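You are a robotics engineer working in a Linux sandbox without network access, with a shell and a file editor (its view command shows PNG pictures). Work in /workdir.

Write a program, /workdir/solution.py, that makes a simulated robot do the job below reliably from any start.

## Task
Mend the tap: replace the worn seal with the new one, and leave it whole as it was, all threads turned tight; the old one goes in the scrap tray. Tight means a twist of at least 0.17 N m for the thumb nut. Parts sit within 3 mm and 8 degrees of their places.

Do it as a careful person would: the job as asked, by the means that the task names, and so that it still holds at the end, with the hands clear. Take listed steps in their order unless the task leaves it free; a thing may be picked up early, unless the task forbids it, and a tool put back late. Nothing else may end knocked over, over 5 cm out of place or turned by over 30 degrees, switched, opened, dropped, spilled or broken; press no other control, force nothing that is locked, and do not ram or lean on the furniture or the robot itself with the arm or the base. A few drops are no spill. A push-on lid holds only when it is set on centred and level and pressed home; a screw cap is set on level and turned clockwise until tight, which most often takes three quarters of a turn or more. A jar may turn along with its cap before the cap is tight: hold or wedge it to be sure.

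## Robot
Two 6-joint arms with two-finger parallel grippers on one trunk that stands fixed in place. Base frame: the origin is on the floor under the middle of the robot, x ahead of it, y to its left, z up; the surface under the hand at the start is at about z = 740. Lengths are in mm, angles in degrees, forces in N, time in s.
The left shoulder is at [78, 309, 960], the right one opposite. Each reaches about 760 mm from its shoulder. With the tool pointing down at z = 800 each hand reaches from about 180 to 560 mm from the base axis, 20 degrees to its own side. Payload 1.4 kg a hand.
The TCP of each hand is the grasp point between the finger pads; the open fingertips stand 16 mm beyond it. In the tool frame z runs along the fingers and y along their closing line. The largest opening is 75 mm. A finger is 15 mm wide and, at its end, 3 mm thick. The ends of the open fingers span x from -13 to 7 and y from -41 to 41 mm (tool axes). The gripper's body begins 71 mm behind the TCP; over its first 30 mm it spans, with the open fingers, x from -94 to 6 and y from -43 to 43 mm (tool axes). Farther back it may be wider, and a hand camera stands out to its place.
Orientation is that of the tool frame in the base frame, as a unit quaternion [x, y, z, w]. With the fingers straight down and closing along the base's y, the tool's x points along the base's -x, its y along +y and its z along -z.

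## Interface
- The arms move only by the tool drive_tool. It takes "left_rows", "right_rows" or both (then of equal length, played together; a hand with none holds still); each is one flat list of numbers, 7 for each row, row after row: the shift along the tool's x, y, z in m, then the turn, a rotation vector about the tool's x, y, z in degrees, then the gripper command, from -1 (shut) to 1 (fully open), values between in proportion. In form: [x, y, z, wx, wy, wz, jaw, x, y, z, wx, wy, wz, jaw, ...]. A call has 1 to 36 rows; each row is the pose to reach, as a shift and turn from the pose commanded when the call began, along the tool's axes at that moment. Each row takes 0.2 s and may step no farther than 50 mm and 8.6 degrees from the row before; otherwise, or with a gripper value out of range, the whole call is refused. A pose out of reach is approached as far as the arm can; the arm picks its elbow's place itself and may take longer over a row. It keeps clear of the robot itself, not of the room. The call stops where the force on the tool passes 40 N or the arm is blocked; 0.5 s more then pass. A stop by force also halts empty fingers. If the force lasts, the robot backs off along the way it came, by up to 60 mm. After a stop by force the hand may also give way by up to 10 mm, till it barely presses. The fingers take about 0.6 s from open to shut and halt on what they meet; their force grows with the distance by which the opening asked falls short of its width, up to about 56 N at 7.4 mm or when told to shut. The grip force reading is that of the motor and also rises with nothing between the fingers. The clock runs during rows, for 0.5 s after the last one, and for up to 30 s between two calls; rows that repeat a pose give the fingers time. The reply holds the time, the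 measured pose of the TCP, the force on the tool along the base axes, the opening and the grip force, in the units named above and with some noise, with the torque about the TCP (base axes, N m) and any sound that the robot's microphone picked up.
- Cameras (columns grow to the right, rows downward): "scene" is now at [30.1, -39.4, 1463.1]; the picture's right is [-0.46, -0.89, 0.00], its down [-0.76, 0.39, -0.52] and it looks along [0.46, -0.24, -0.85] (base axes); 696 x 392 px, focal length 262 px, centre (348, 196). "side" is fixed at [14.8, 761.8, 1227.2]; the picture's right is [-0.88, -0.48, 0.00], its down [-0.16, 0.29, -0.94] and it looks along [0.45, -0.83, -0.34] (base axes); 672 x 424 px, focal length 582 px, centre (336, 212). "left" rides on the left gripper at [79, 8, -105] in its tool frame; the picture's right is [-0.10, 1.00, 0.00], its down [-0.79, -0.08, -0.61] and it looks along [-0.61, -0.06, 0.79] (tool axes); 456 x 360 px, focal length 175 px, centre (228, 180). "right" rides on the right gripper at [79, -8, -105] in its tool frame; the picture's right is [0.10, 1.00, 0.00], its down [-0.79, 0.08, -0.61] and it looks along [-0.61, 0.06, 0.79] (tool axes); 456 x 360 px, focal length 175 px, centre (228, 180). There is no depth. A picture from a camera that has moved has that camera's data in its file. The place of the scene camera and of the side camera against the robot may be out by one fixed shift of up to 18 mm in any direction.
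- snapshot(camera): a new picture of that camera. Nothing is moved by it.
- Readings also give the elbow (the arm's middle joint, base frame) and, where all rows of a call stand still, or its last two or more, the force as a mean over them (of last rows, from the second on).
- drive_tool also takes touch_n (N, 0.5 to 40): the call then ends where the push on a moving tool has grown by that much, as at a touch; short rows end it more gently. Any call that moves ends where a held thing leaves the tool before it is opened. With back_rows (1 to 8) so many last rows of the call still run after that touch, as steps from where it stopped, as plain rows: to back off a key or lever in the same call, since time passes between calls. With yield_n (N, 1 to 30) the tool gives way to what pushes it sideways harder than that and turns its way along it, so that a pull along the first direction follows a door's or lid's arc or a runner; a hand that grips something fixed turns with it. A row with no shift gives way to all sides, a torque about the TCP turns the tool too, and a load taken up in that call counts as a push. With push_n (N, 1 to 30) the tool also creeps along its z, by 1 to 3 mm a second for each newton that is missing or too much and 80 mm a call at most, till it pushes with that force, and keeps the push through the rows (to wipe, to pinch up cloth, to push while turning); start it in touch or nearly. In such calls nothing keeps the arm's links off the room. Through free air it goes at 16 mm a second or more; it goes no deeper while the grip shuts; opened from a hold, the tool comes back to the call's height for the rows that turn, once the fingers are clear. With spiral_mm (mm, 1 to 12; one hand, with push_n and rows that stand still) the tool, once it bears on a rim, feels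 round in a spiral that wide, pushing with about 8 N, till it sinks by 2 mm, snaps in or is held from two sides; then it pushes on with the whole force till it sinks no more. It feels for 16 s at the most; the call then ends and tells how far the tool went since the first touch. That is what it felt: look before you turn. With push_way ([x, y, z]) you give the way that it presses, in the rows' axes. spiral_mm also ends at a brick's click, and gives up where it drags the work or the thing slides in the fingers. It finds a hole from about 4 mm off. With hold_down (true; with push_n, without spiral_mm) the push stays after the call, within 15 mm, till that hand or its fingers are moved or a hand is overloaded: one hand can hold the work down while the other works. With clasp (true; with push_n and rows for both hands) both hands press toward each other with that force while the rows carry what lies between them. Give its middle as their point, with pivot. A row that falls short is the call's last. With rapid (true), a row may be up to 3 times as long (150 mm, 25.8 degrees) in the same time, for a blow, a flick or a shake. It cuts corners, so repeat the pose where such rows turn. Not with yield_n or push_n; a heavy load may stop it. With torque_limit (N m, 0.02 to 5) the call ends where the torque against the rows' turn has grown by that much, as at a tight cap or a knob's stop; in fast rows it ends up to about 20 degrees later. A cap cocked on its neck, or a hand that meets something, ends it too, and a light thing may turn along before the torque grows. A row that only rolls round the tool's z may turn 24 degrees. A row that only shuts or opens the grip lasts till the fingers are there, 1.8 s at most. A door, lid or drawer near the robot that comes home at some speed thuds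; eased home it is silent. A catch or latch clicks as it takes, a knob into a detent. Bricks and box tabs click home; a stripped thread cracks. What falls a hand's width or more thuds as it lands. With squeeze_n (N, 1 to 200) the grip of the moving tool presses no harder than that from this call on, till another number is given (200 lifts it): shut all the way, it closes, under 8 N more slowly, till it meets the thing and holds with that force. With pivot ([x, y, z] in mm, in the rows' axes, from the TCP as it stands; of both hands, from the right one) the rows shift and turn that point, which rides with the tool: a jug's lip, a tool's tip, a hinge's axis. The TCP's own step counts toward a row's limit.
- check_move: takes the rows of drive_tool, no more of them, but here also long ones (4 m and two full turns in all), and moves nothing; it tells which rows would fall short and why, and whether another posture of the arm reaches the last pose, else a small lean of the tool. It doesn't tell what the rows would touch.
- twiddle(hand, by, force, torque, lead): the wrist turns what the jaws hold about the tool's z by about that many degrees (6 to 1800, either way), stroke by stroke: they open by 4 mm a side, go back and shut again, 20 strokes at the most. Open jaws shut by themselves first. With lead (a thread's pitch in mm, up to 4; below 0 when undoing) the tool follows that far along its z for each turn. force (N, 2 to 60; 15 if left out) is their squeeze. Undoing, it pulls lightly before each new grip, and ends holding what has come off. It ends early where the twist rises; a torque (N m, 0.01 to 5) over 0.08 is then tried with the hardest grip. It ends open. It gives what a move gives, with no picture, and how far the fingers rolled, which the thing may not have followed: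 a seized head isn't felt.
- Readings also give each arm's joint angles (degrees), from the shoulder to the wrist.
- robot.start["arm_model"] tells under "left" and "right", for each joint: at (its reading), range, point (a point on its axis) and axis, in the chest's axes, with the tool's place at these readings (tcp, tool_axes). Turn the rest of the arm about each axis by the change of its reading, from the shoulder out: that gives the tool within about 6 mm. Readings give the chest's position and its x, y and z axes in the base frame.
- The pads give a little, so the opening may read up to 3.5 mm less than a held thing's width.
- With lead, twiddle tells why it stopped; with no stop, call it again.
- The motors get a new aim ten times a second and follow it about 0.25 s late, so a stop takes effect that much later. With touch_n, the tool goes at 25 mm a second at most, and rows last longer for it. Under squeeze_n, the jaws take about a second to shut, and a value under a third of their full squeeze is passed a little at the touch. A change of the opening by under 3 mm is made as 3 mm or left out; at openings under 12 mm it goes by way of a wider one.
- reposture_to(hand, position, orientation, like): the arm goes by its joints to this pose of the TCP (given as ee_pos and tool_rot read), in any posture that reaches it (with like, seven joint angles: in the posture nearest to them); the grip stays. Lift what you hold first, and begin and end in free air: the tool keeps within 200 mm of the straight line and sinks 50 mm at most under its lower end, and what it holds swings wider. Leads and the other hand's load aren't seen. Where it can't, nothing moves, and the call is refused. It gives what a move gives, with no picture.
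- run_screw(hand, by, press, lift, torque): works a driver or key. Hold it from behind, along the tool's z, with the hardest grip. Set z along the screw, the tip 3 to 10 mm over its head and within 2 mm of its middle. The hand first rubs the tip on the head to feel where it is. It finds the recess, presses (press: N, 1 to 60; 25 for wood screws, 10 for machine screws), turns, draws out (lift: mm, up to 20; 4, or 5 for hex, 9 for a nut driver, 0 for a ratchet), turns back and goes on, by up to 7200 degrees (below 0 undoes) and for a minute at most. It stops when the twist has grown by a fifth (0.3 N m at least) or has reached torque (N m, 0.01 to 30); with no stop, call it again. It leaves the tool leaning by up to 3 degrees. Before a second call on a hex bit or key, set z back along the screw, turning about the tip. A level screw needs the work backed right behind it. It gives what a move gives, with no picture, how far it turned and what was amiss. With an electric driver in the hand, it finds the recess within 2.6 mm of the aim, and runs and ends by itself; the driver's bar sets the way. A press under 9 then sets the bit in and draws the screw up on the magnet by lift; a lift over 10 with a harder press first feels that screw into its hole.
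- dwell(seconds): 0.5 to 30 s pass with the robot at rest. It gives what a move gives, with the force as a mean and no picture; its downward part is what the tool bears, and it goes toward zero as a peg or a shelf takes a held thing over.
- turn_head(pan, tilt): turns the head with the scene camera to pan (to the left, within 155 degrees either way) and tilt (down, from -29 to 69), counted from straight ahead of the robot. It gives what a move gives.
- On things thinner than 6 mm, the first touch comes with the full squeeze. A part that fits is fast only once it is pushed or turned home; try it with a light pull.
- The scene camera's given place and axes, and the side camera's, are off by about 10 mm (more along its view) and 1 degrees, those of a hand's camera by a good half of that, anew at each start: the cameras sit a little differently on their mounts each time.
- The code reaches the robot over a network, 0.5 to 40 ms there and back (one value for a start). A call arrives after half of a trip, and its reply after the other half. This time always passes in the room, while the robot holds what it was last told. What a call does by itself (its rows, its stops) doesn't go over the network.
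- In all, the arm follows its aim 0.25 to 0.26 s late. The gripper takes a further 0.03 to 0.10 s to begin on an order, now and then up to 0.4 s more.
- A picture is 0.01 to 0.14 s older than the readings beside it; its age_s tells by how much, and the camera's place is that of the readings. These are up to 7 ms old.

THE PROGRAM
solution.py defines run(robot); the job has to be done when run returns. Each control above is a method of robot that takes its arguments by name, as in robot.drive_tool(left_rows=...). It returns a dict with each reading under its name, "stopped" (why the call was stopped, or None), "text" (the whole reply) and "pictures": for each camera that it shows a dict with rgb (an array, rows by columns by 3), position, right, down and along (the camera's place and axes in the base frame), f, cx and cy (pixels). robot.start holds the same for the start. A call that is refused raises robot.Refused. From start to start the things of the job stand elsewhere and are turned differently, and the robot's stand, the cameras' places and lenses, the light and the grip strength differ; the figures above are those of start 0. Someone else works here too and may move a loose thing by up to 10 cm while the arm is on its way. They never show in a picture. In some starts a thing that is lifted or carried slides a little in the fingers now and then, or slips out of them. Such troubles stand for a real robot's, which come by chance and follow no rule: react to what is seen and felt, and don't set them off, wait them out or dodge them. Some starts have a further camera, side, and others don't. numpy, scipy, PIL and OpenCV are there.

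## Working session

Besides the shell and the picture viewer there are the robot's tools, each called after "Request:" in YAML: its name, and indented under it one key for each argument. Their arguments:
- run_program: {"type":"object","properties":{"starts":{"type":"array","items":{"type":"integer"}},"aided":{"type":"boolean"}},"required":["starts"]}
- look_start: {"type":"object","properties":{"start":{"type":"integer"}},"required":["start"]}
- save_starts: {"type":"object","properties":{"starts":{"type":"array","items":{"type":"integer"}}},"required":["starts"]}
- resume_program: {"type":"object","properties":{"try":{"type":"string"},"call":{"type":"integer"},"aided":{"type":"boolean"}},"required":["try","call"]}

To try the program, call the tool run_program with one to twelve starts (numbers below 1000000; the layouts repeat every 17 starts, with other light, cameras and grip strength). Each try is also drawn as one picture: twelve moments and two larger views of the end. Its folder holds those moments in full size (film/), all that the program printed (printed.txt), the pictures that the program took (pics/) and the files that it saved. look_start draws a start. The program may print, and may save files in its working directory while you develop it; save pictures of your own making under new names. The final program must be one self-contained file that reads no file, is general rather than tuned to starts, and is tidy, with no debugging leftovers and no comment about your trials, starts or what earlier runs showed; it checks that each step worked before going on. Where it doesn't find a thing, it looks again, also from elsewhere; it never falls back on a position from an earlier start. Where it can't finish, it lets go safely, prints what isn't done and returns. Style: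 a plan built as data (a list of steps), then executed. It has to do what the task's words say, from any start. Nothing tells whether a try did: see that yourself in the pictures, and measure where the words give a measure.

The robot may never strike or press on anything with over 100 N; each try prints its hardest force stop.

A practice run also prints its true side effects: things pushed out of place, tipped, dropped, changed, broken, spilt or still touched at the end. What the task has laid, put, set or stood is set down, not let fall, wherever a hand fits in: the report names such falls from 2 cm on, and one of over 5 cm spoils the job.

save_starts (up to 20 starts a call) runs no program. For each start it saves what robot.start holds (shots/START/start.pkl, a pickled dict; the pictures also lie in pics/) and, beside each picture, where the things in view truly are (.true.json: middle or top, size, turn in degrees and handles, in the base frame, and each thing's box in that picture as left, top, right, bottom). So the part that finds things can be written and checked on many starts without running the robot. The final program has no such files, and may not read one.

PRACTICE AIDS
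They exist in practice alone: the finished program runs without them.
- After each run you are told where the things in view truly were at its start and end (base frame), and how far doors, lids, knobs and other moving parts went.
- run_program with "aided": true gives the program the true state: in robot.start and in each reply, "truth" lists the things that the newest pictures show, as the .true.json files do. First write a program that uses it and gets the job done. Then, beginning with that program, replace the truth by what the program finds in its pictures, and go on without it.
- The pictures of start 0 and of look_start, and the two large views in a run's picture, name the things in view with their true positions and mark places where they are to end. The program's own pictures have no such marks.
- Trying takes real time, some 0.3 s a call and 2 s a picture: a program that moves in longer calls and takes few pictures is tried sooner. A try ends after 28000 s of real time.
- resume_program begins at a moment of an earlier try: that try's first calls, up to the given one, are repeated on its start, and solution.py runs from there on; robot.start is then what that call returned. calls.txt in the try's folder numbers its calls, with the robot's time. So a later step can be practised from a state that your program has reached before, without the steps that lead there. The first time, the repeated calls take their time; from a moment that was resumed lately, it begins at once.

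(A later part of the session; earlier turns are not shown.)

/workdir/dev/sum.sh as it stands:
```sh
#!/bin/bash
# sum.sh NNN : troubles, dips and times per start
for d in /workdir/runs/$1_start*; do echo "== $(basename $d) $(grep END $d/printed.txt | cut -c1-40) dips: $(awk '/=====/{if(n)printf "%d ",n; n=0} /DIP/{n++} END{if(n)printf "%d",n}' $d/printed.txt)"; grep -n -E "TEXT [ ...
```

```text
truly, at the end (base frame, mm): new seal middle [449.0, 273.0, 758.0], turned -24.0 degrees; valve body middle [516.0, 34.0, 819.0], turned -89.0 degrees; nozzle flange middle [578.0, 212.0, 781.0], turned -90.0 degrees; thumb nut middle [434.0, 199.0, 760.0], turned -28.0 degrees; thumb nut middle [439.0, -125.0, 760.0], turned -139.0 degrees; tap scrap top [522.0, -215.0, 756.0], turned -90.0 degrees; tap stand middle [522.0, 50.0, 804.0], turned -90.0 degrees; green parts board middle [522.0, 50.0, 746.0], turned -90.0 degrees; scrap tray middle [522.0, -215.0, 766.0], turned -90.0 degrees; tap leaflet middle [817.0, 65.0, 873.0], turned -97.0 degrees
                                                                                                                                                                                                                                                                                                                                                                                                                                                                                                                                                                                                                                                                                                                                                                                                                                                                                                                                                                                                                                                                                                                                                                                                                                                                                                                                                                                    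                                                                                                                                                                                                                                                                                                                                                                                                                                                                                                                                                                                                                                                                                                                                                                                                                                                                                                                                                                                                                                                                                                                                                                                                              .

start 62: the program ran to its end; ended at 818 s after 476 calls; force stops 0; side effects: none; picture: runs/023_start62/film.png
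truly, at the start (base frame, mm): new seal middle [424.0, 202.0, 758.0], turned -169.0 degrees; valve body middle [416.0, 34.0, 819.0], turned -90.0 degrees; nozzle flange middle [422.0, 50.0, 865.0], turned -90.0 degrees; thumb nut middle [422.0, 96.0, 853.0], turned -90.0 degrees; thumb nut middle [422.0, 4.0, 853.0], turned -90.0 degrees; tap scrap top [422.0, -215.0, 756.0], turned -90.0 degrees; tap stand middle [422.0, 50.0, 804.0], turned -90.0 degrees; scrap tray middle [422.0, -215.0, 766.0], turned -90.0 degrees; green parts board middle [422.0, 50.0, 746.0], turned -90.0 degrees
truly, at the end (base frame, mm): new seal middle [424.0, 202.0, 758.0], turned -169.0 degrees; valve body middle [390.0, 312.0, 769.0], turned 0.0 degrees; nozzle flange middle [494.0, 214.0, 781.0], turned -90.0 degrees; thumb nut middle [332.0, 230.0, 760.0], turned -26.0 degrees; thumb nut middle [331.0, -129.0, 760.0], turned -128.0 degrees; worn seal middle [334.0, -70.0, 758.0], turned -105.0 degrees; tap scrap top [422.0, -215.0, 756.0], turned -90.0 degrees; scrap tray middle [422.0, -215.0, 766.0], turned -90.0 degrees; tap stand middle [422.0, 51.0, 804.0], turned -90.0 degrees; green parts board middle [422.0, 50.0, 746.0], turned -90.0 degrees; blue work t-shirt middle [605.0, 618.0, 784.0], its own corners (two of the hem, then the upper outer ends) [[699.0, 627.0, 745.0], [594.0, 599.0, 742.0], [685.0, 747.0, 752.0], [674.0, 558.0, 741.0]], the middle of its top edge [494.0, 650.0, 745.0], 12% lying open
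                                                                                                                                                                                                                                                                                                                                                                                                                                                                                                                                                                                                                                                                                                                                                                                                                                                                                                                                                                                                                                                                                                                                                                                                                                                                                                                                                                                                                                                                                                                                                                                                                                                                                                                                                                                                                                                                                                                                                                                                                                                                                                                                                                                                                                                                                                                                                                                                                                                                                                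                                                                                                  .

start 66: the program ran to its end; ended at 840 s after 490 calls; force stops 0; side effects: none; picture: runs/023_start66/film.png
truly, at the start (base frame, mm): new seal middle [462.0, 249.0, 758.0], turned 39.0 degrees; valve body middle [466.0, 34.0, 819.0], turned -90.0 degrees; nozzle flange middle [472.0, 50.0, 865.0], turned -90.0 degrees; thumb nut middle [472.0, 96.0, 853.0], turned -90.0 degrees; thumb nut middle [472.0, 4.0, 853.0], turned -90.0 degrees; tap scrap top [472.0, -215.0, 756.0], turned -90.0 degrees; tap stand middle [472.0, 50.0, 804.0], turned -90.0 degrees; scrap tray middle [472.0, -215.0, 766.0], turned -90.0 degrees; green parts board middle [472.0, 50.0, 746.0], turned -90.0 degrees
truly, at the end (base frame, mm): new seal middle [462.0, 249.0, 758.0], turned 39.0 degrees; valve body middle [501.0, 329.0, 769.0], turned 0.0 degrees; nozzle flange middle [543.0, 212.0, 781.0], turned -90.0 degrees; thumb nut middle [383.0, 229.0, 760.0], turned -99.0 degrees; thumb nut middle [384.0, -127.0, 760.0], turned -138.0 degrees; worn seal middle [443.0, -84.0, 758.0], turned -130.0 degrees; tap scrap top [472.0, -215.0, 756.0], turned -90.0 degrees; scrap tray middle [472.0, -215.0, 766.0], turned -90.0 degrees; tap stand middle [471.0, 50.0, 804.0], turned -90.0 degrees; green parts board middle [472.0, 50.0, 746.0], turned -90.0 degrees
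                                                                                                                                                                                                                                                                                                                                                                                                                                                                                                                                                                                                                                                                                                                                                                                                                                                                                                                                                                                                                                                                                                                                                                                                                                                                                                                                                                                                                                                                                                                                                                                                                                                                                                                                                                                                                                                                                                                                                                                                                                                                                                                                                                                                                                                                                                                                                                                                                                                                                                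                                                                                                  .

start 67: the program ran to its end; ended at 839 s after 476 calls; force stops 0; side effects: none; picture: runs/023_start67/film.png
truly, at the start (base frame, mm): new seal middle [453.0, 295.0, 758.0], turned 57.0 degrees; valve body middle [416.0, 84.0, 819.0], turned -90.0 degrees; nozzle flange middle [422.0, 100.0, 865.0], turned -90.0 degrees; thumb nut middle [422.0, 146.0, 853.0], turned -90.0 degrees; thumb nut middle [422.0, 54.0, 853.0], turned -90.0 degrees; tap scrap top [422.0, -165.0, 756.0], turned -90.0 degrees; tap stand middle [422.0, 100.0, 804.0], turned -90.0 degrees; green parts board middle [422.0, 100.0, 746.0], turned -90.0 degrees; scrap tray middle [422.0, -165.0, 766.0], turned -90.0 degrees
truly, at the end (base frame, mm): new seal middle [453.0, 295.0, 758.0], turned 57.0 degrees; valve body middle [437.0, 231.0, 769.0], turned 0.0 degrees; nozzle flange middle [390.0, 352.0, 781.0], turned -90.0 degrees; thumb nut middle [332.0, 281.0, 760.0], turned -85.0 degrees; thumb nut middle [339.0, -77.0, 760.0], turned -124.0 degrees; worn seal middle [394.0, -32.0, 758.0], turned -98.0 degrees; tap scrap top [422.0, -165.0, 756.0], turned -90.0 degrees; scrap tray middle [422.0, -165.0, 766.0], turned -90.0 degrees; tap stand middle [421.0, 100.0, 804.0], turned -89.0 degrees; green parts board middle [422.0, 100.0, 746.0], turned -90.0 degrees
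                                                                                                                                                                                                                                                                                                                                                                                                                                                                                                                                                                                                                                                                                                                                                                                                                                                                                                                                                                                                                                                                                                                                                                                                                                                                                                                                                                                                                                                                                                                                                                                                                                                                                                                                                                                                                                                                                                                                                                                                                                                                                                                                                                                                                                                                                                                                                                                                                                                                                                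                                                                                                  .
```

```bash
cd /workdir && dev/sum.sh 023 150 12
```

```text
== 023_start51 [478 833s] END real 1649 dips: 
308:scrap the worn seal: the tray is not where it was
369:scrap the worn seal: the tray is not where it was
430:scrap the worn seal: the tray is not where it was
491:scrap the worn seal: the tray is not where it was
552:scrap the worn seal: the tray is not where it was
613:scrap the worn seal: the tray is not where it was
637:Not done scrap worn seal
== 023_start52 [681 1237s] END real 2402 dips: 2 1 1 1 1 
380:mount the new seal: the new seal jams
744:screw the right nut: the right hand was stopped: stopped in row 9 (right hand): the held thing left the tool; the commanded pose is now the measur
== 023_start53 [699 1280s] END real 2651 dips: 1 4 1 1 3 
== 023_start54 [478 837s] END real 1665 dips: 
303:scrap the worn seal: the tray is not where it was
364:scrap the worn seal: the tray is not where it was
426:scrap the worn seal: the tray is not where it was
490:scrap the worn seal: the tray is not where it was
551:scrap the worn seal: the tray is not where it was
613:scrap the worn seal: the tray is not where it was
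634:Not done scrap worn seal
== 023_start55 [254 495s] END real 1197 dips: 
168:unscrew the right nut: the fingers do not get round the right nut
246:unscrew the right nut: the right hand was stopped: stopped in row 8 (right hand): the force on the tool passed its limit at 48 N (the readings are
258:unscrew the right nut: the stand is not where it was
259:unscrew the right nut: the right hand cannot reach its goal
260:unscrew the right nut: the right hand cannot reach its goal
261:unscrew the right nut: the right hand cannot reach its goal
262:clearing the right hand: the right hand cannot reach its goal
263:Not done unscrew right nut
== 023_start58 [485 849s] END real 1593 dips: 
228:take off the flange: the fingers do not get round the flange
321:scrap the worn seal: the tray is not where it was
385:scrap the worn seal: the tray is not where it was
448:scrap the worn seal: the tray is not where it was
511:scrap the worn seal: the tray is not where it was
575:scrap the worn seal: the tray is not where it was
638:scrap the worn seal: the tray is not where it was
661:Not done scrap worn seal
== 023_start59 [551 957s] END real 1847 dips: 
111:   TEXT 105 heard: thud
112:unscrew the left nut: the left hand was stopped: stopped in row 9 (left hand): the held thing left the tool; the commanded pose is now the measure
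169:   TEXT 136 the left forearm leant on something, up to 7 N
171:   TEXT 137 the left forearm leant on something, up to 11 N
173:   TEXT 138 the left forearm leant on something, up to 10 N
417:scrap the worn seal: the fingers missed the worn seal
482:scrap the worn seal: the tray is not where it was
544:scrap the worn seal: the tray is not where it was
605:scrap the worn seal: the tray is not where it was
666:scrap the worn seal: the tray is not where it was
726:scrap the worn seal: the tray is not where it was
750:Not done scrap worn seal
== 023_start60 [222 462s] END real 1055 dips: 
218:unscrew the right nut: the right hand was stopped: stopped in row 7 (right hand): the held thing left the tool; the commanded pose is now the meas
252:unscrew the right nut: the right nut is not where it was
253:unscrew the right nut: the right hand cannot reach its goal
254:unscrew the right nut: the right hand cannot reach its goal
255:unscrew the right nut: the right hand cannot reach its goal
256:unscrew the right nut: the right hand cannot reach its goal
257:clearing the right hand: the right hand cannot reach its goal
258:Not done unscrew right nut
== 023_start61 [265 512s] END real 1188 dips: 
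281:take off the body: the fingers do not get round the body
282:take off the body: the left hand cannot reach its goal
283:take off the body: the left hand cannot reach its goal
284:take off the body: the left hand cannot reach its goal
285:take off the body: the left hand cannot reach its goal
286:take off the body: the left hand cannot reach its goal
287:clearing the left hand: the left hand cannot reach its goal
288:Not done take_off body
== 023_start62 [476 818s] END real 1621 dips: 
297:scrap the worn seal: the tray is not where it was
350:scrap the worn seal: the tray is not where it was
404:scrap the worn seal: the tray is not where it was
458:scrap the worn seal: the tray is not where it was
512:scrap the worn seal: the tray is not where it was
565:scrap the worn seal: the tray is not where it was
584:Not done scrap worn seal
== 023_start66 [490 840s] END real 1645 dips: 
311:scrap the worn seal: the tray is not where it was
375:scrap the worn seal: the tray is not where it was
436:scrap the worn seal: the tray is not where it was
496:scrap the worn seal: the tray is not where it was
560:scrap the worn seal: the tray is not where it was
621:scrap the worn seal: the tray is not where it was
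644:Not done scrap worn seal
== 023_start67 [476 839s] END real 1614 dips: 
309:scrap the worn seal: the tray is not where it was
369:scrap the worn seal: the tray is not where it was
428:scrap the worn seal: the tray is not where it was
489:scrap the worn seal: the tray is not where it was
550:scrap the worn seal: the tray is not where it was
611:scrap the worn seal: the tray is not where it was
634:Not done scrap worn seal
```

```bash
cd /workdir && sed -n 292,335p runs/023_start51/printed.txt | cut -c1-170; grep -n " tray " runs/023_start5[2348]/printed.txt | grep score | cut -c1-190 | head -20
```

```text
[254 514s] look#46 r jump [ 0.9 -0.  -0.4] b1.00/84 s0.90/425 stand [ 0.2 -0.1  0.3]
[254 514s]    worn seal [ 0.2 -0.1 45.8] [ 0.  -0.   0.3] moved [-0.  -0.   0.1] score 0.94 true-est [-0.2  0.1  0.2] yaw 0 tilt 0
[255 515s]    settle True 1 from [ 2.9 -0.9  0.9] to [-1.9 -1.6  0.2 -0.2  0.5 -0. ]
[256 516s]    move r [-0. -1. 65.] miss [ 0.8  0.  -0.3  0.   0.2 -0. ] F [-0.5  0.1  3.1] load 0.0
[257 516s] look#47 r jump [ 0.7  0.4 -0.7] b1.00/81 s0.91/401 stand [ 0.1 -0.1  0.3]
[257 516s]    worn seal [ 0.1 -0.1 45.7] [ 0.  -0.   0.3] moved [-0.   0.  -0.1] score 0.84 true-est [-0.1  0.1  0.3] yaw 0 tilt 0
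[260 520s]    settle False 3 from [1.6 0.4 3.1] to [-2.2 -0.4 -1.   0.1  0.7  0.2]
[262 522s]    grip 0 34.5 44.6 shift [0.5 0.  0.3]
[263 522s] look#48 r jump [1.2 0.3 0.2] b1.00/78 s0.88/389 stand [ 0.  -0.1  0.3]
[263 522s]    worn seal [-0.2  0.3 45.6] [ 0.3 -0.3  0.2] moved [-0.4 -0.5 -0. ] score 0.95 true-est [ 0.3 -0.2  0.4] yaw 1 tilt 0
[264 524s]    move r [-1. -1. 74.] miss [-1.7 -1.  -4.6 -0.4  0.7  0. ] F [-1.  -1.4 -4.7] load 0
[265 526s]    move r [-1. -1. 78.] miss [-2.3 -1.3 -5.7 -0.4  0.7 -0. ] F [-1.4 -1.4 -4. ] load 0
[266 528s]    move r [ -3.  -2. 132.] miss [-0.8 -0.4 -0.6 -0.1  0.2  0. ] F [-0.6 -0.8 -3.7] load 0
[267 532s]    move r [  -3. -266.   83.] miss [-2.2 -1.  -1.  -0.   0.5 -0.3] F [-0.6  0.7  1.5] load 0
[268 532s] look#49 r jump [0.7 3.1 2.5] b1.00/54 s0.94/120 stand [0.1 0.1 0.3]
[268 532s]    tray [  -2.4 -267.3    0.1] [-0. -0.  0.] moved [-0.4 -1.3  0.1] score 0.49 true-est [ 2.4  2.3 -0.1] yaw 0 tilt 0
scrap the worn seal: the tray is not where it was
[269 536s]    move r [  -5. -264.  133.] miss [-0.1 -0.3  0.4  0.   0.1 -0. ] F [-0.2  1.  -4.5] load 0
[270 537s]    move r [  -5. -264.  137.] miss [ 0.1 -0.3  0.3  0.1 -0.4 -0. ] F [-2.   0.6 -3.9] load 0
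[271 539s]    move r [  -2. -266.  164.] miss [ 0.2  0.1  2.3  0.4 -0.1 -0. ] F [-11.3   0.5  -2.9] load 0
[272 539s] look#50 r jump [-0.1 -0.   1.2] b1.00/68 s0.91/363 stand [0.1 0.4 0.3]
[272 539s] SEARCH find tray (array([  -0. , -267.6,    0. ]), 'lean', 0, 'to', 0) 0.65 true-est [0.  2.6 0. ] yaw 0 tilt 0
[273 542s]    move r [  -0. -268.  197.] miss [-0.1 -0.5 -2.2 -0.2  0.2  0.2] F [-7.  -0.4 -3.4] load 0
[274 542s] look#51 r jump [ 1.7 -1.8 -0.9] b1.00/111 s0.92/465 stand [0.1 0.6 0.3]
[274 542s] SEARCH identify tray (array([  -0.2, -267.6,    0. ]), 'lean', 0, 'to', 0) 0.77 true-est [0.2 2.6 0. ] yaw 0 tilt 0
[275 548s]    move r [  -0. -268.  221.] miss [-0.1  0.8  2.   0.2 -0.3  0. ] F [ 9.4 -0.1  2.2] load 0
[276 548s] look#52 r jump [ 0.4  2.6 -1.5] b1.00/60 s0.00/0 stand [0.1 0.7 0.3]
[276 548s] SEARCH identify tray (array([   0.1, -267.7,    0. ]), 'lean', 0, 'to', 0) 0.73 true-est [-0.1  2.7  0. ] yaw 0 tilt 0
[277 551s]    move r [  -0. -268.  243.] miss [ 0.1  0.4 -0.6 -0.2  0.3  0.2] F [-1.4  0.8 -5.3] load 0
[278 551s] look#53 r jump [-1.1 -1.2  0.4] b1.00/76 s0.92/354 stand [0.2 0.8 0.3]
[278 551s] SEARCH identify tray (array([  -8.3, -275.9,    0. ]), 'lean', 0, 'to', 0) 0.61 true-est [ 8.3 10.9  0. ] yaw 0 tilt 0
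[278 551s] FOUND tray [  -0.21 -267.59    0.  ] lean 0 None true-est [0.2 2.6 0. ] yaw 0 tilt 0
[279 551s] look#54 r jump [-0.4  0.3  0.6] b1.00/76 s0.91/354 stand [0.2 0.9 0.3]
[279 551s]    worn seal [  -0.1 -268.1  228.4] [ -1.   -0.6 -63.5] moved [0.2 0.1 0.2] score 0.65 true-est [ 0.1  1.  -0.4] yaw -63 tilt 1
[279 551s]    worn seal [  -0.2 -268.2  228.9] [ -1.6   0.3 -63.5] moved [0.1 0.  0.6] score 0.69 true-est [ 0.   1.1 -0.9] yaw -63 tilt 1
[279 551s]    worn seal [  -0.5 -268.2  229.2] [ -1.8   0.8 -63.5] moved [-0.2  0.   0.9] score 0.73 true-est [ 0.3  1.1 -1.1] yaw -63 tilt 1
[280 555s]    move r [ -91. -106.   83.] miss [ 1.3  1.3 -0.1  0.4 -0.1 -0.1] F [ 1.2 -0.8  1.5] load 0
[281 555s] look#55 r jump [-0.5 -0.2 -0.1] b0.93/120 s0.94/247 stand [0.2 1.  0.4]
[281 555s]    worn seal [ -89.1 -104.    67.8] [  0.2  -0.2 -37. ] moved [ 0.1 -0.1  0. ] score 0.85 true-est [ 1.1  1.  -0.8] yaw -37 tilt 0
[282 557s]    move r [ -91. -106.   35.] miss [-1.   0.4 -0.  -0.1  0.1 -0. ] F [-0.5 -1.5  2.9] load 0
[283 557s] look#56 r jump [-0.1 -0.1 -1.2] b0.94/94 s0.96/136 stand [0.2 1.1 0.4]
[283 557s]    worn seal [ -91.2 -104.7   18.8] [  0.    0.2 -37.1] moved [0.  0.1 0. ] score 0.87 true-est [ 1.2  0.7 -0.8] yaw -37 tilt 1
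[284 559s]    move r [ -91. -106.   20.] miss [-0.2  1.   0.7  0.2  0.   0. ] F [1.3 0.1 3.7] load 0
[285 561s]    move r [ -91. -106.   12.] miss [ 1.6  1.4  3.8  0.3 -0.2 -0. ] F [1.9 0.3 6.7] load 0.0
runs/023_start52/printed.txt:301:[268 518s]    tray [  -2.9 -267.     0.9] [ 0.  -0.1  0.1] moved [-0.8 -0.6  0.9] score 0.84 true-est [ 2.9  2.  -0.9] yaw 0 tilt 0
runs/023_start53/printed.txt:312:[279 545s]    tray [  -0.5 -266.1    0.2] [ 0.  -0.  -0.2] moved [1.8 0.7 0.2] score 0.79 true-est [ 0.5  1.1 -0.2] yaw 0 tilt 0
runs/023_start54/printed.txt:302:[268 538s]    tray [  -3.1 -267.3    0. ] [-0.  -0.  -0.3] moved [-0.2 -0.7  0. ] score 0.47 true-est [ 3.1  2.3 -0. ] yaw 0 tilt 0
runs/023_start54/printed.txt:363:[306 592s]    tray [   6.9 -266.8    0.1] [0.  0.  0.2] moved [ 5.5 -2.2  0.1] score 0.45 true-est [-6.9  1.8 -0.1] yaw 0 tilt 0
runs/023_start54/printed.txt:425:[345 647s]    tray [  -1.4 -264.     0. ] [   0.     0.  -179.6] moved [-3.1  1.4  0. ] score 0.51 true-est [ 1.4 -1.  -0. ] yaw 0 tilt 0
runs/023_start54/printed.txt:489:[384 703s]    tray [  -1.4 -263.6   -0. ] [-0.   0.   0.4] moved [-3.   1.1 -0. ] score 0.48 true-est [ 1.4 -1.4  0. ] yaw 0 tilt 0
runs/023_start54/printed.txt:550:[422 757s]    tray [   6.6 -263.6   -0. ] [-0.  -0.  -0.1] moved [ 4.7  0.2 -0. ] score 0.44 true-est [-6.6 -1.4  0. ] yaw 0 tilt 0
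runs/023_start54/printed.txt:612:[463 815s]    tray [  -1.9 -266.7    0. ] [-0.  -0.  -0.4] moved [-3.3 -2.1  0. ] score 0.46 true-est [ 1.9  1.7 -0. ] yaw 0 tilt 0
runs/023_start58/printed.txt:320:[277 536s]    tray [  -2.5 -267.7    0.1] [-0.  -0.  -0.2] moved [-0.9 -0.9  0.1] score 0.47 true-est [ 2.5  2.7 -0.1] yaw 0 tilt 0
runs/023_start58/printed.txt:384:[316 595s]    tray [  -5.  -266.4    0. ] [ 0.  -0.  -0.3] moved [-4.4 -1.3  0. ] score 0.46 true-est [ 5.   1.4 -0. ] yaw 0 tilt 0
runs/023_start58/printed.txt:447:[354 654s]    tray [  -0.8 -266.8   -0. ] [  0.    0.  179.9] moved [ 0.4 -3.  -0. ] score 0.49 true-est [0.8 1.8 0. ] yaw 0 tilt 0
runs/023_start58/printed.txt:510:[392 710s]    tray [   3.9 -266.9   -0. ] [-0.   0.  -0.2] moved [ 4.8 -0.5 -0. ] score 0.45 true-est [-3.9  1.9  0. ] yaw 0 tilt 0
runs/023_start58/printed.txt:574:[432 770s]    tray [   2.1 -266.1    0. ] [ 0.   0.  -0.4] moved [2.9 0.1 0. ] score 0.44 true-est [-2.1  1.1 -0. ] yaw 0 tilt 0
runs/023_start58/printed.txt:637:[470 826s]    tray [   2.7 -266.1    0. ] [-0.  -0.  -0.3] moved [ 3.1 -0.5  0. ] score 0.43 true-est [-2.7  1.1 -0. ] yaw 0 tilt 0
```

```bash
cd /workdir && cat dev/show.py; sed -n 150,262p runs/023_start55/printed.txt | cut -c1-170 | grep -v -E "stroke|back " 
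```

```text
# show.py run cols scale crop overlay(0/1) idx...
from load import *
log = getlog(sys.argv[1]); cols = int(sys.argv[2]); scale = int(sys.argv[3]); crop = tuple(map(int, sys.argv[4].split(','))); ov = int(sys.argv[5])
if len(sys.argv) == 6: print([(i, e['n'], e['tag']) for i, e in enumerate(log)])
else: grid([draw(topic(e), overlay(e) if ov else [], scale, crop, f"{i} n{e['n']} {e['tag']}", flip=e['side'] != 'scene') for i in map(int, sys.argv[6:]) for e in [log[i]]], cols)
[137 288s] look#22 r jump [0.3 1.  0.9] b1.00/49 s0.85/252 f0.80/157 r0.89/66 stand [-3.2 -0.1  3.1]
[137 288s]    right nut [ -0.7 -46.1  95.4] [0.  0.  3.1] moved [ 0. -0.  0.] score 0.91 true-est [-0.3  2.1 -0.4] yaw -81 tilt 0
[143 295s]    settle False 6 from [-0.3 -2.   0.7] to [ 0.2  0.3  1.8  0.3 -0.2  1. ]
[148 304s]    settle False 3 from [ 2.1 -2.   0.7] to [-0.5 -0.1  2.3 -0.2  0.1 -0.4]
[149 304s] look#23 r jump [-0.2  0.6 -0.5] b0.98/51 s0.83/252 f0.79/156 r0.95/66 stand [-3.   0.1  3.1]
[149 304s]    right nut [ -0.6 -45.9  95.6] [ 0.  -0.   3.1] moved [-0.  -0.1  0. ] score 0.98 true-est [-0.4  1.9 -0.6] yaw 8 tilt 0
[151 307s]    settle True 2 from [-0.8  0.3  1.8] to [ 0.7  0.8  0.9 -0.  -0.2 -0.9]
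[156 316s]    settle False 3 from [-0.4  2.2  6. ] to [-0.4  0.5  1.3 -0.1 -0.2 -1.6]
[157 316s] look#24 r jump [0.5 0.3 1.2] b1.00/48 s0.88/251 f0.83/155 r0.94/66 stand [-2.8  0.3  3. ]
[157 316s]    right nut [ -0.4 -45.7  95.9] [0. 0. 3.] moved [-0.  -0.1  0.1] score 0.92 true-est [-0.6  1.7 -0.9] yaw 100 tilt 0
[163 323s]    settle False 6 from [-0.1  0.6  2.4] to [ 0.3  0.7  7.7  0.5 -1.  -1.4]
unscrew the right nut: the fingers do not get round the right nut
[164 325s]    move r [ -0. -45. 170.] miss [ 0.1  0.3  0.4  0.2 -0.1 -0.3] F [-8.1 -8.7 -3.2] load 0.0
[164 325s] RECOVERED the fingers do not get round the right nut
[165 330s]    move r [ -0. -46. 137.] miss [ 0.6 -0.2 -0.3 -0.   0.   0.1] F [-13.   -8.1  -2.9] load 0.0
[166 330s] look#25 r jump [ 2.5 -5.2  2.4] b0.96/85 s0.91/234 f0.85/156 r0.95/64 stand [-2.9  0.3  3.1]
[166 330s]    right nut [ -0.6 -45.6  96.1] [-0.  -0.   3.1] moved [-0.1  0.   0.2] score 0.95 true-est [-0.4  1.6 -1.1] yaw 100 tilt 0
[168 333s]    settle True 2 from [ 3.2 -5.4  8. ] to [-1.1  0.1 -0.6 -0.3  0.4  0.3]
[169 335s]    move r [ -0. -46. 109.] miss [-2.1 -0.5 -3.6 -0.2  0.4 -0.1] F [ 1.8  1.7 -1.9] load 0.0
[170 335s] look#26 r jump [0.6 0.1 0.3] b1.00/78 s0.91/234 f0.82/114 r0.92/66 stand [-3.1  0.3  3.1]
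[170 335s]    right nut [ -0.7 -45.6  96.2] [-0.  -0.   3.1] moved [-0.1  0.   0.1] score 0.94 true-est [-0.3  1.6 -1.2] yaw 100 tilt 0
[176 342s]    settle False 6 from [-1.4 -0.4 -3.4] to [-0.8 -0.5 -2.   0.1 -0.2  0.7]
[178 344s] look#27 r jump [-0.5  0.2 -1.2] b0.98/51 s0.84/259 f0.82/154 r0.94/66 stand [-2.9  0.5  3.1]
[178 344s]    right nut [ -0.5 -45.5  96. ] [-0.   0.   3.1] moved [-0.   0.  -0.2] score 0.94 true-est [-0.5  1.5 -1. ] yaw 100 tilt 0
[179 346s]    settle True 1 from [-0.4  0.5 -2. ] to [ 0.2  0.2  0.5 -0.2  0.   0.4]
[186 364s]    settle True 1 from [-2.6 -2.6 -3.8] to [-1.4 -1.4 -1.8  0.1  0.  -0.1]
[189 372s]    settle True 1 from [-1.5 -1.6 -4.9] to [-1.  -0.3  1.7 -0.1  0.5 -0.7]
[194 381s]    settle False 3 from [-1.8 -0.1 -5.4] to [ 0.4  0.  -2.8 -0.2 -0.  -0.3]
[195 381s] look#28 r jump [-0.1  0.1 -0.2] b1.00/50 s0.88/257 f0.79/155 r0.95/66 stand [-2.8  0.7  3.1]
[195 381s]    right nut [ -0.4 -45.3  97.2] [0.  0.  3.1] moved [-0.  -0.  -0.1] score 0.95 true-est [-0.6  1.3 -1.2] yaw 191 tilt 0
[197 383s]    settle True 2 from [ 0.2 -0.1 -2.9] to [ 0.1  0.1 -0.6 -0.3 -0.   0.3]
[200 390s]    settle True 1 from [3.7 1.3 4.5] to [ 0.4 -1.6  0.1 -0.1  0.   0.7]
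[203 396s] look#29 r jump [0.3 0.5 0.8] b1.00/51 s0.86/251 f0.86/159 r0.91/66 stand [-2.7  0.9  3. ]
[203 396s]    right nut [ -0.3 -45.1  97.8] [0. 0. 3.] moved [ 0.  -0.   0.1] score 0.89 true-est [-0.7  1.1 -0.8] yaw 10 tilt 0
[208 402s]    settle True 5 from [-0.9  1.4  1.8] to [ 0.5  0.6  0.8 -0.1 -0.2  0.2]
[211 409s]    settle True 1 from [1.5 1.1 2. ] to [ 0.5  0.2  0.8 -0.  -0.1 -0. ]
[214 416s]    settle True 1 from [-0.6  1.   2.4] to [-0.6  0.7 -0.5  0.   0.1 -0.4]
[217 423s]    settle True 1 from [ 2.1 -0.8 -0. ] to [ 0.5  0.4  0.  -0.1  0.1  1.4]
[223 439s]    move r [ -1. -45. 126.] miss [ -0.2  -0.1 -12.7  -0.6   0.5   0.9] F [-14.2  -8.7  -6.1] load 0.4
[224 440s]    move r [ -1. -45. 126.] miss [  0.6  -0.1 -11.3  -0.6   0.4   0.8] F [10.9  9.6 -6. ] load 2.5
[225 442s]    move r [ -1. -45. 126.] miss [  0.8   0.4 -10.2  -0.3   0.    0.4] F [16.4 12.7 -4.8] load 5.0
[226 443s]    move r [ -1. -45. 111.] miss [ 0.3 -0.   1.3  0.2 -0.1 -0.1] F [-3.  -1.6 -0.6] load 0.0
[229 451s]    move r [ -1. -45. 126.] miss [ -0.1  -0.1 -13.   -0.5   0.4   0.7] F [-7.4 -4.4 -5.4] load 0.4
[230 452s]    move r [ -1. -45. 126.] miss [  0.4  -0.3 -11.8  -0.5   0.3   0.7] F [  0.2   0.1 -11.5] load 2.5
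[231 454s]    move r [ -1. -45. 126.] miss [  0.7  -0.3 -10.6  -0.4   0.    0.4] F [  2.5   1.7 -14.7] load 5.0
[232 455s]    move r [ -1. -45. 111.] miss [ 0.4 -0.2  1.5  0.2 -0.2 -0.1] F [ 6.2  6.  -0.2] load 0.0
[234 458s] look#30 r jump [-0.1  0.2  0.3] b1.00/50 s0.87/251 f0.84/162 r0.94/66 stand [-2.6  1.1  3. ]
[234 458s]    right nut [ -0.2 -44.9  99.3] [0. 0. 3.] moved [ 0.  -0.   0.1] score 0.94 true-est [-0.8  0.9 -0.3] yaw -81 tilt 0
[236 461s]    settle True 2 from [-2.1 -0.5  2. ] to [-0.  -0.   0.  -0.1 -0.5  0.6]
[238 465s]    move r [ -1. -45. 126.] miss [ 2.3  1.4  0.   0.1 -0.1  0.2] F [2.1 3.  1.6] load 0.4
[239 465s] look#31 r jump [ 0.1 -0.   0.8] b0.99/87 s0.90/249 f0.87/101 stand [-2.7  1.1  3.1]
[239 465s]    right nut [  2.1 -43.6 113.9] [ 0.1 -0.1  3.3] moved [-0.2 -0.1 -0.2] score 0.84 true-est [-1.1  0.6 -1.9] yaw 9 tilt 0
[240 470s]    move r [ -90. -180.   81.] miss [19.8 29.  31.4  5.  -5.9  1.9] F [-1.6  4.4 14.3] load 0.4
[241 470s] look#32 r jump [-1.7  1.3  2.7] b0.92/106 s0.12/283 b0.91/106 s0.12/281 b0.91/106 s0.17/275 f0.53/104 stand [-2.8  1.1  3.1]
[241 470s]    right nut [ -70.6 -148.4  102.3] [  7.8  -3.2 -45.9] moved [-0. -0. -0.] score 0.71 true-est [ 0.4  1.2 -3.2] yaw -39 tilt 0
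[241 470s]    right nut [ -71.1 -148.6  102.1] [  5.   -1.5 -45.9] moved [-0.5 -0.2 -0.2] score 0.71 true-est [ 0.5  1.1 -3.1] yaw -39 tilt 0
[241 470s]    right nut [ -71.6 -148.9  101.8] [  0.5   1.1 -45.8] moved [-1.  -0.5 -0.5] score 0.89 true-est [ 0.5  1.  -2.8] yaw -39 tilt 0
[241 470s] SEARCH scan tray (array([   2.6, -265.7,   -0. ]), 'lean', 0, 'to', 0) 0.76 true-est [-2.6  0.7  0. ] yaw 0 tilt 0
   STOPPED 242 stopped in row 8 (right hand): the force on the tool passed its limit at 48 N (the readings are from after the stop); the commanded pose is now the measure
unscrew the right nut: the right hand was stopped: stopped in row 8 (right hand): the force on the tool passed its limit at 48 N (the readings are from after the stop); t
[243 477s]    move r [ -68. -148.  131.] miss [ -3.8  -2.8 -19.7  -1.6   2.2   0.1] F [  2.    5.  -14.7] load 0.4
[244 479s]    move r [ -68. -148.  131.] miss [ -3.   -2.9 -18.8  -1.7   2.    0.2] F [  4.5   6.4 -15.8] load 2.4
[245 481s]    move r [ -68. -148.  131.] miss [ -2.7  -2.8 -18.3  -1.7   1.9   0.2] F [  3.9   4.6 -17.3] load 4.4
[246 483s]    move r [ -68. -148.  131.] miss [ -2.1  -2.8 -17.5  -1.7   1.8   0.1] F [  4.3   7.5 -22.3] load 7.4
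[247 485s]    move r [ -68. -148.  131.] miss [ -1.5  -3.1 -16.5  -1.7   1.6   0.1] F [  6.9   8.9 -24. ] load 10.4
[249 487s]    grip 42 42.5 0.0 shift [-1.7  1.  -2.9]
[250 489s]    move r [ -71. -150.  137.] miss [ -3.6 -12.2 -10.2  -0.1  -0.   -0.5] F [ 0.8  0.5 -4.6] load 0.0
[251 491s]    move r [ -75. -162.  170.] miss [ -5.  -13.1  -8.6   0.    0.3  -0.4] F [-3.   0.8 -4.6] load 0.0
[252 492s] RECOVERED the right hand was stopped: stopped in row 8 (right hand): the force on the tool passed its limit at 48 N (the readings are from after the stop); the
[253 495s]    move r [ -0. -45. 142.] miss [  0.9  -8.3 -13.2  -2.    1.1  -0.7] F [-6.8 -4.1 -0.7] load 0.0
[254 495s] look#33 r jump [-0.1 -2.1 -3.2] b0.84/77 s0.09/246 b0.84/77 s0.08/245 b0.84/77 s0.10/245 f0.28/147 r0.12/42 stand [-2.8  1.1  3.1]
unscrew the right nut: the stand is not where it was
unscrew the right nut: the right hand cannot reach its goal
unscrew the right nut: the right hand cannot reach its goal
unscrew the right nut: the right hand cannot reach its goal
clearing the right hand: the right hand cannot reach its goal
```

```bash
cd /workdir/dev && python3 show.py 23_51 2 2 0,0,456,360 1 49 51 52 53 && cp ../pics/m.png ../pics/m1.png && python3 show.py 23_55 2 2 0,0,456,360 0 30 31 32 33; sed -n 1,150p ../runs/023_start55/printed.txt | cut -c1-150 | sed -n '112,150p'
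```

```text
[100 214s]    left nut [-89.1 182.   70.1] [  0.6   0.5 -11.9] moved [ 0.1  0.2 -1.8] score 0.33 true-est [-4.   4.1  0.9] yaw 73 tilt 2
[101 217s]    move l [-91. 183.  34.] miss [-0.5 -0.1  0.4 -0.  -0.   0.2] F [-0.7 -1.5  2. ] load 0.4
[102 217s] look#17 l jump [ 0.   0.1 -1.4] b0.98/82 s0.86/325 f0.84/45 r0.94/33 stand [-3.2 -0.4  3.1]
[102 217s]    left nut [-90.4 180.   19.1] [ -0.    0.  -12.2] moved [-0.   0.1 -0. ] score 0.18 true-est [-3.6  5.  -0.1] yaw 73 tilt 1
[102 217s]    left nut [-91.  180.1  17.8] [ -0.    0.1 -12.2] moved [-0.5  0.2 -1.2] score 0.28 true-est [-3.1  4.9  1.2] yaw 73 tilt 1
[102 217s]    left nut [-86.9 179.8  22.6] [ -0.2   3.7 -12.2] moved [ 3.5 -0.2  3.6] score 0.36 true-est [-7.6  5.3 -3.6] yaw 73 tilt 1
[103 219s]    move l [-91. 183.  19.] miss [ 0.6 -0.5  0.9 -0.1 -0.3  0.2] F [1.1 0.3 2.4] load 0.4
[104 221s]    move l [-91. 183.  11.] miss [-0.5 -0.3  3.1 -0.  -0.2  0.2] F [-1.  -1.5  6.8] load 0.0
[106 223s]    grip 42 42.2 0.1 shift [ 0.1 -0.  -0. ]
[107 225s]    move l [-91. 183.  35.] miss [ 1.  -0.   2.9 -0.  -0.5  0. ] F [-0.3  1.  -4.5] load 0.0
[108 225s] look#18 l jump [-0.  -0.5  1. ] b0.84/80 s0.85/307 f0.69/49 r0.91/45 stand [-3.3 -1.2  3.1]
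[108 225s]    left nut [-93.9 183.2   0. ] [ -0.   -0.  -12.3] moved [-3.4  3.5  0. ] score 0.89 true-est [ 0.9  1.8 -0. ] yaw 72 tilt 0
[108 225s] ===== 2 unscrew right nut real 551
[109 227s]    move l [-90. 183.  79.] miss [ 0.2 -0.  -0.7 -0.  -0.3  0. ] F [-0.3  2.1 -3.2] load 0.0
[110 229s]    move l [-195.  283.  223.] miss [ 1.5 -2.   0.1  0.  -0.1 -0.1] F [ 0.2 -2.4 -3.4] load 0.0
[111 235s]    move r [ -1. -47. 134.] miss [ 0.3 -0.8 -2.2 -0.2  0.2  0. ] F [-11.1  -8.9  -1.9] load 0.0
[112 235s] look#19 r jump [ 2.6 -4.8 -1.1] b0.99/82 s0.93/234 f0.87/152 r0.97/60 stand [-3.6 -0.8  3.1]
[112 235s]    right nut [ -1.2 -46.8  93.4] [-0.  -0.   3.1] moved [-0.1  0.   0.4] score 0.97 true-est [ 0.2  2.8 -0.4] yaw 3 tilt 0
[114 237s]    settle True 2 from [ 3.2 -5.9  2.3] to [-0.6 -1.7 -2.9 -0.7  0.1  0. ]
[115 239s]    move r [ -1. -47. 107.] miss [ 0.8 -0.3  0.6 -0.1 -0.5  0. ] F [ 5.6  4.9 -1.4] load 0.0
[116 239s] look#20 r jump [-0.2  0.4  0.1] b1.00/78 s0.91/234 f0.79/127 r0.97/60 stand [-3.7 -0.9  3.1]
[116 239s]    right nut [ -1.2 -46.8  93.5] [-0.  -0.   3.1] moved [-0.1  0.   0.1] score 0.98 true-est [ 0.2  2.8 -0.5] yaw 3 tilt 0
[117 242s]    back [-1.1 -1.8 -0.2 -0.1 -0.1 -0.1] 34.0 0.1 Tz 0.09 z 93.5 yaw -8
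[118 242s] look#21 r jump [-1.   6.8  1.6] b0.87/47 s0.81/246 b0.96/49 s0.89/247 f0.83/146 r0.94/54 stand [-3.3 -0.5  3.1]
[118 242s]    right nut [ -0.8 -46.5  93.6] [0.  0.  3.1] moved [ 0.  -0.1  0.1] score 0.94 true-est [-0.2  2.5 -0.6] yaw 3 tilt 0
[120 245s]    settle True 2 from [-2.4  4.5  1.3] to [-0.3  0.3 -1.1  0.2  0.1  0.9]
[121 248s]    stroke [-1.2 -1.3 -2.7 -0.8  0.3  0.5] 23.7 57.8 Tz -0.14 z 93.6 yaw 82
[122 250s]    back [-0.9  1.3 -0.6  0.1  0.2 -0. ] 33.7 0.1 Tz 0.1 z 93.8 yaw -8
[123 253s]    stroke [-1.2 -1.4 -2.3 -0.8  0.   0.5] 23.7 58.3 Tz -0.07 z 93.8 yaw 82
[124 256s]    back [ 0.2  1.2  0.1  0.  -0.1 -0. ] 34.4 0.1 Tz 0.07 z 94.1 yaw -8
[125 259s]    stroke [-0.9 -0.8 -1.9 -0.6  0.2  0.6] 23.3 58.2 Tz -0.08 z 94.1 yaw 82
[126 262s]    back [ 1.9  0.  -2.7 -0.2  0.4 -0. ] 34.4 0.2 Tz 0.09 z 94.3 yaw -8
[128 264s]    settle True 2 from [ 1.9  0.  -2.7] to [ 0.6 -0.6  0.1 -0.1  0.6 -1.1]
[129 267s]    stroke [-1.4 -0.9 -2.8 -0.5  0.2  0.4] 23.3 57.9 Tz -0.13 z 94.3 yaw 82
[130 270s]    back [ 0.7  1.7  0.6  0.2 -0.4  0.1] 34.4 0.2 Tz 0.06 z 94.6 yaw -8
[131 273s]    stroke [-1.2 -0.1 -0.9  0.1 -0.   0.3] 23.3 57.9 Tz -0.15 z 94.6 yaw 82
[132 276s]    back [-0.8 -0.1 -0.2  0.1 -0.1  0.1] 34.4 0.0 Tz 0.11 z 94.8 yaw -8
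[133 279s]    stroke [-1.4 -1.7 -1.6 -0.4  0.2  0. ] 23.3 58.3 Tz -0.09 z 94.8 yaw 82
[134 282s]    back [-0.7  1.1 -0.  -0.2  0.1 -0.1] 34.4 0.0 Tz 0.04 z 95.1 yaw -8
```

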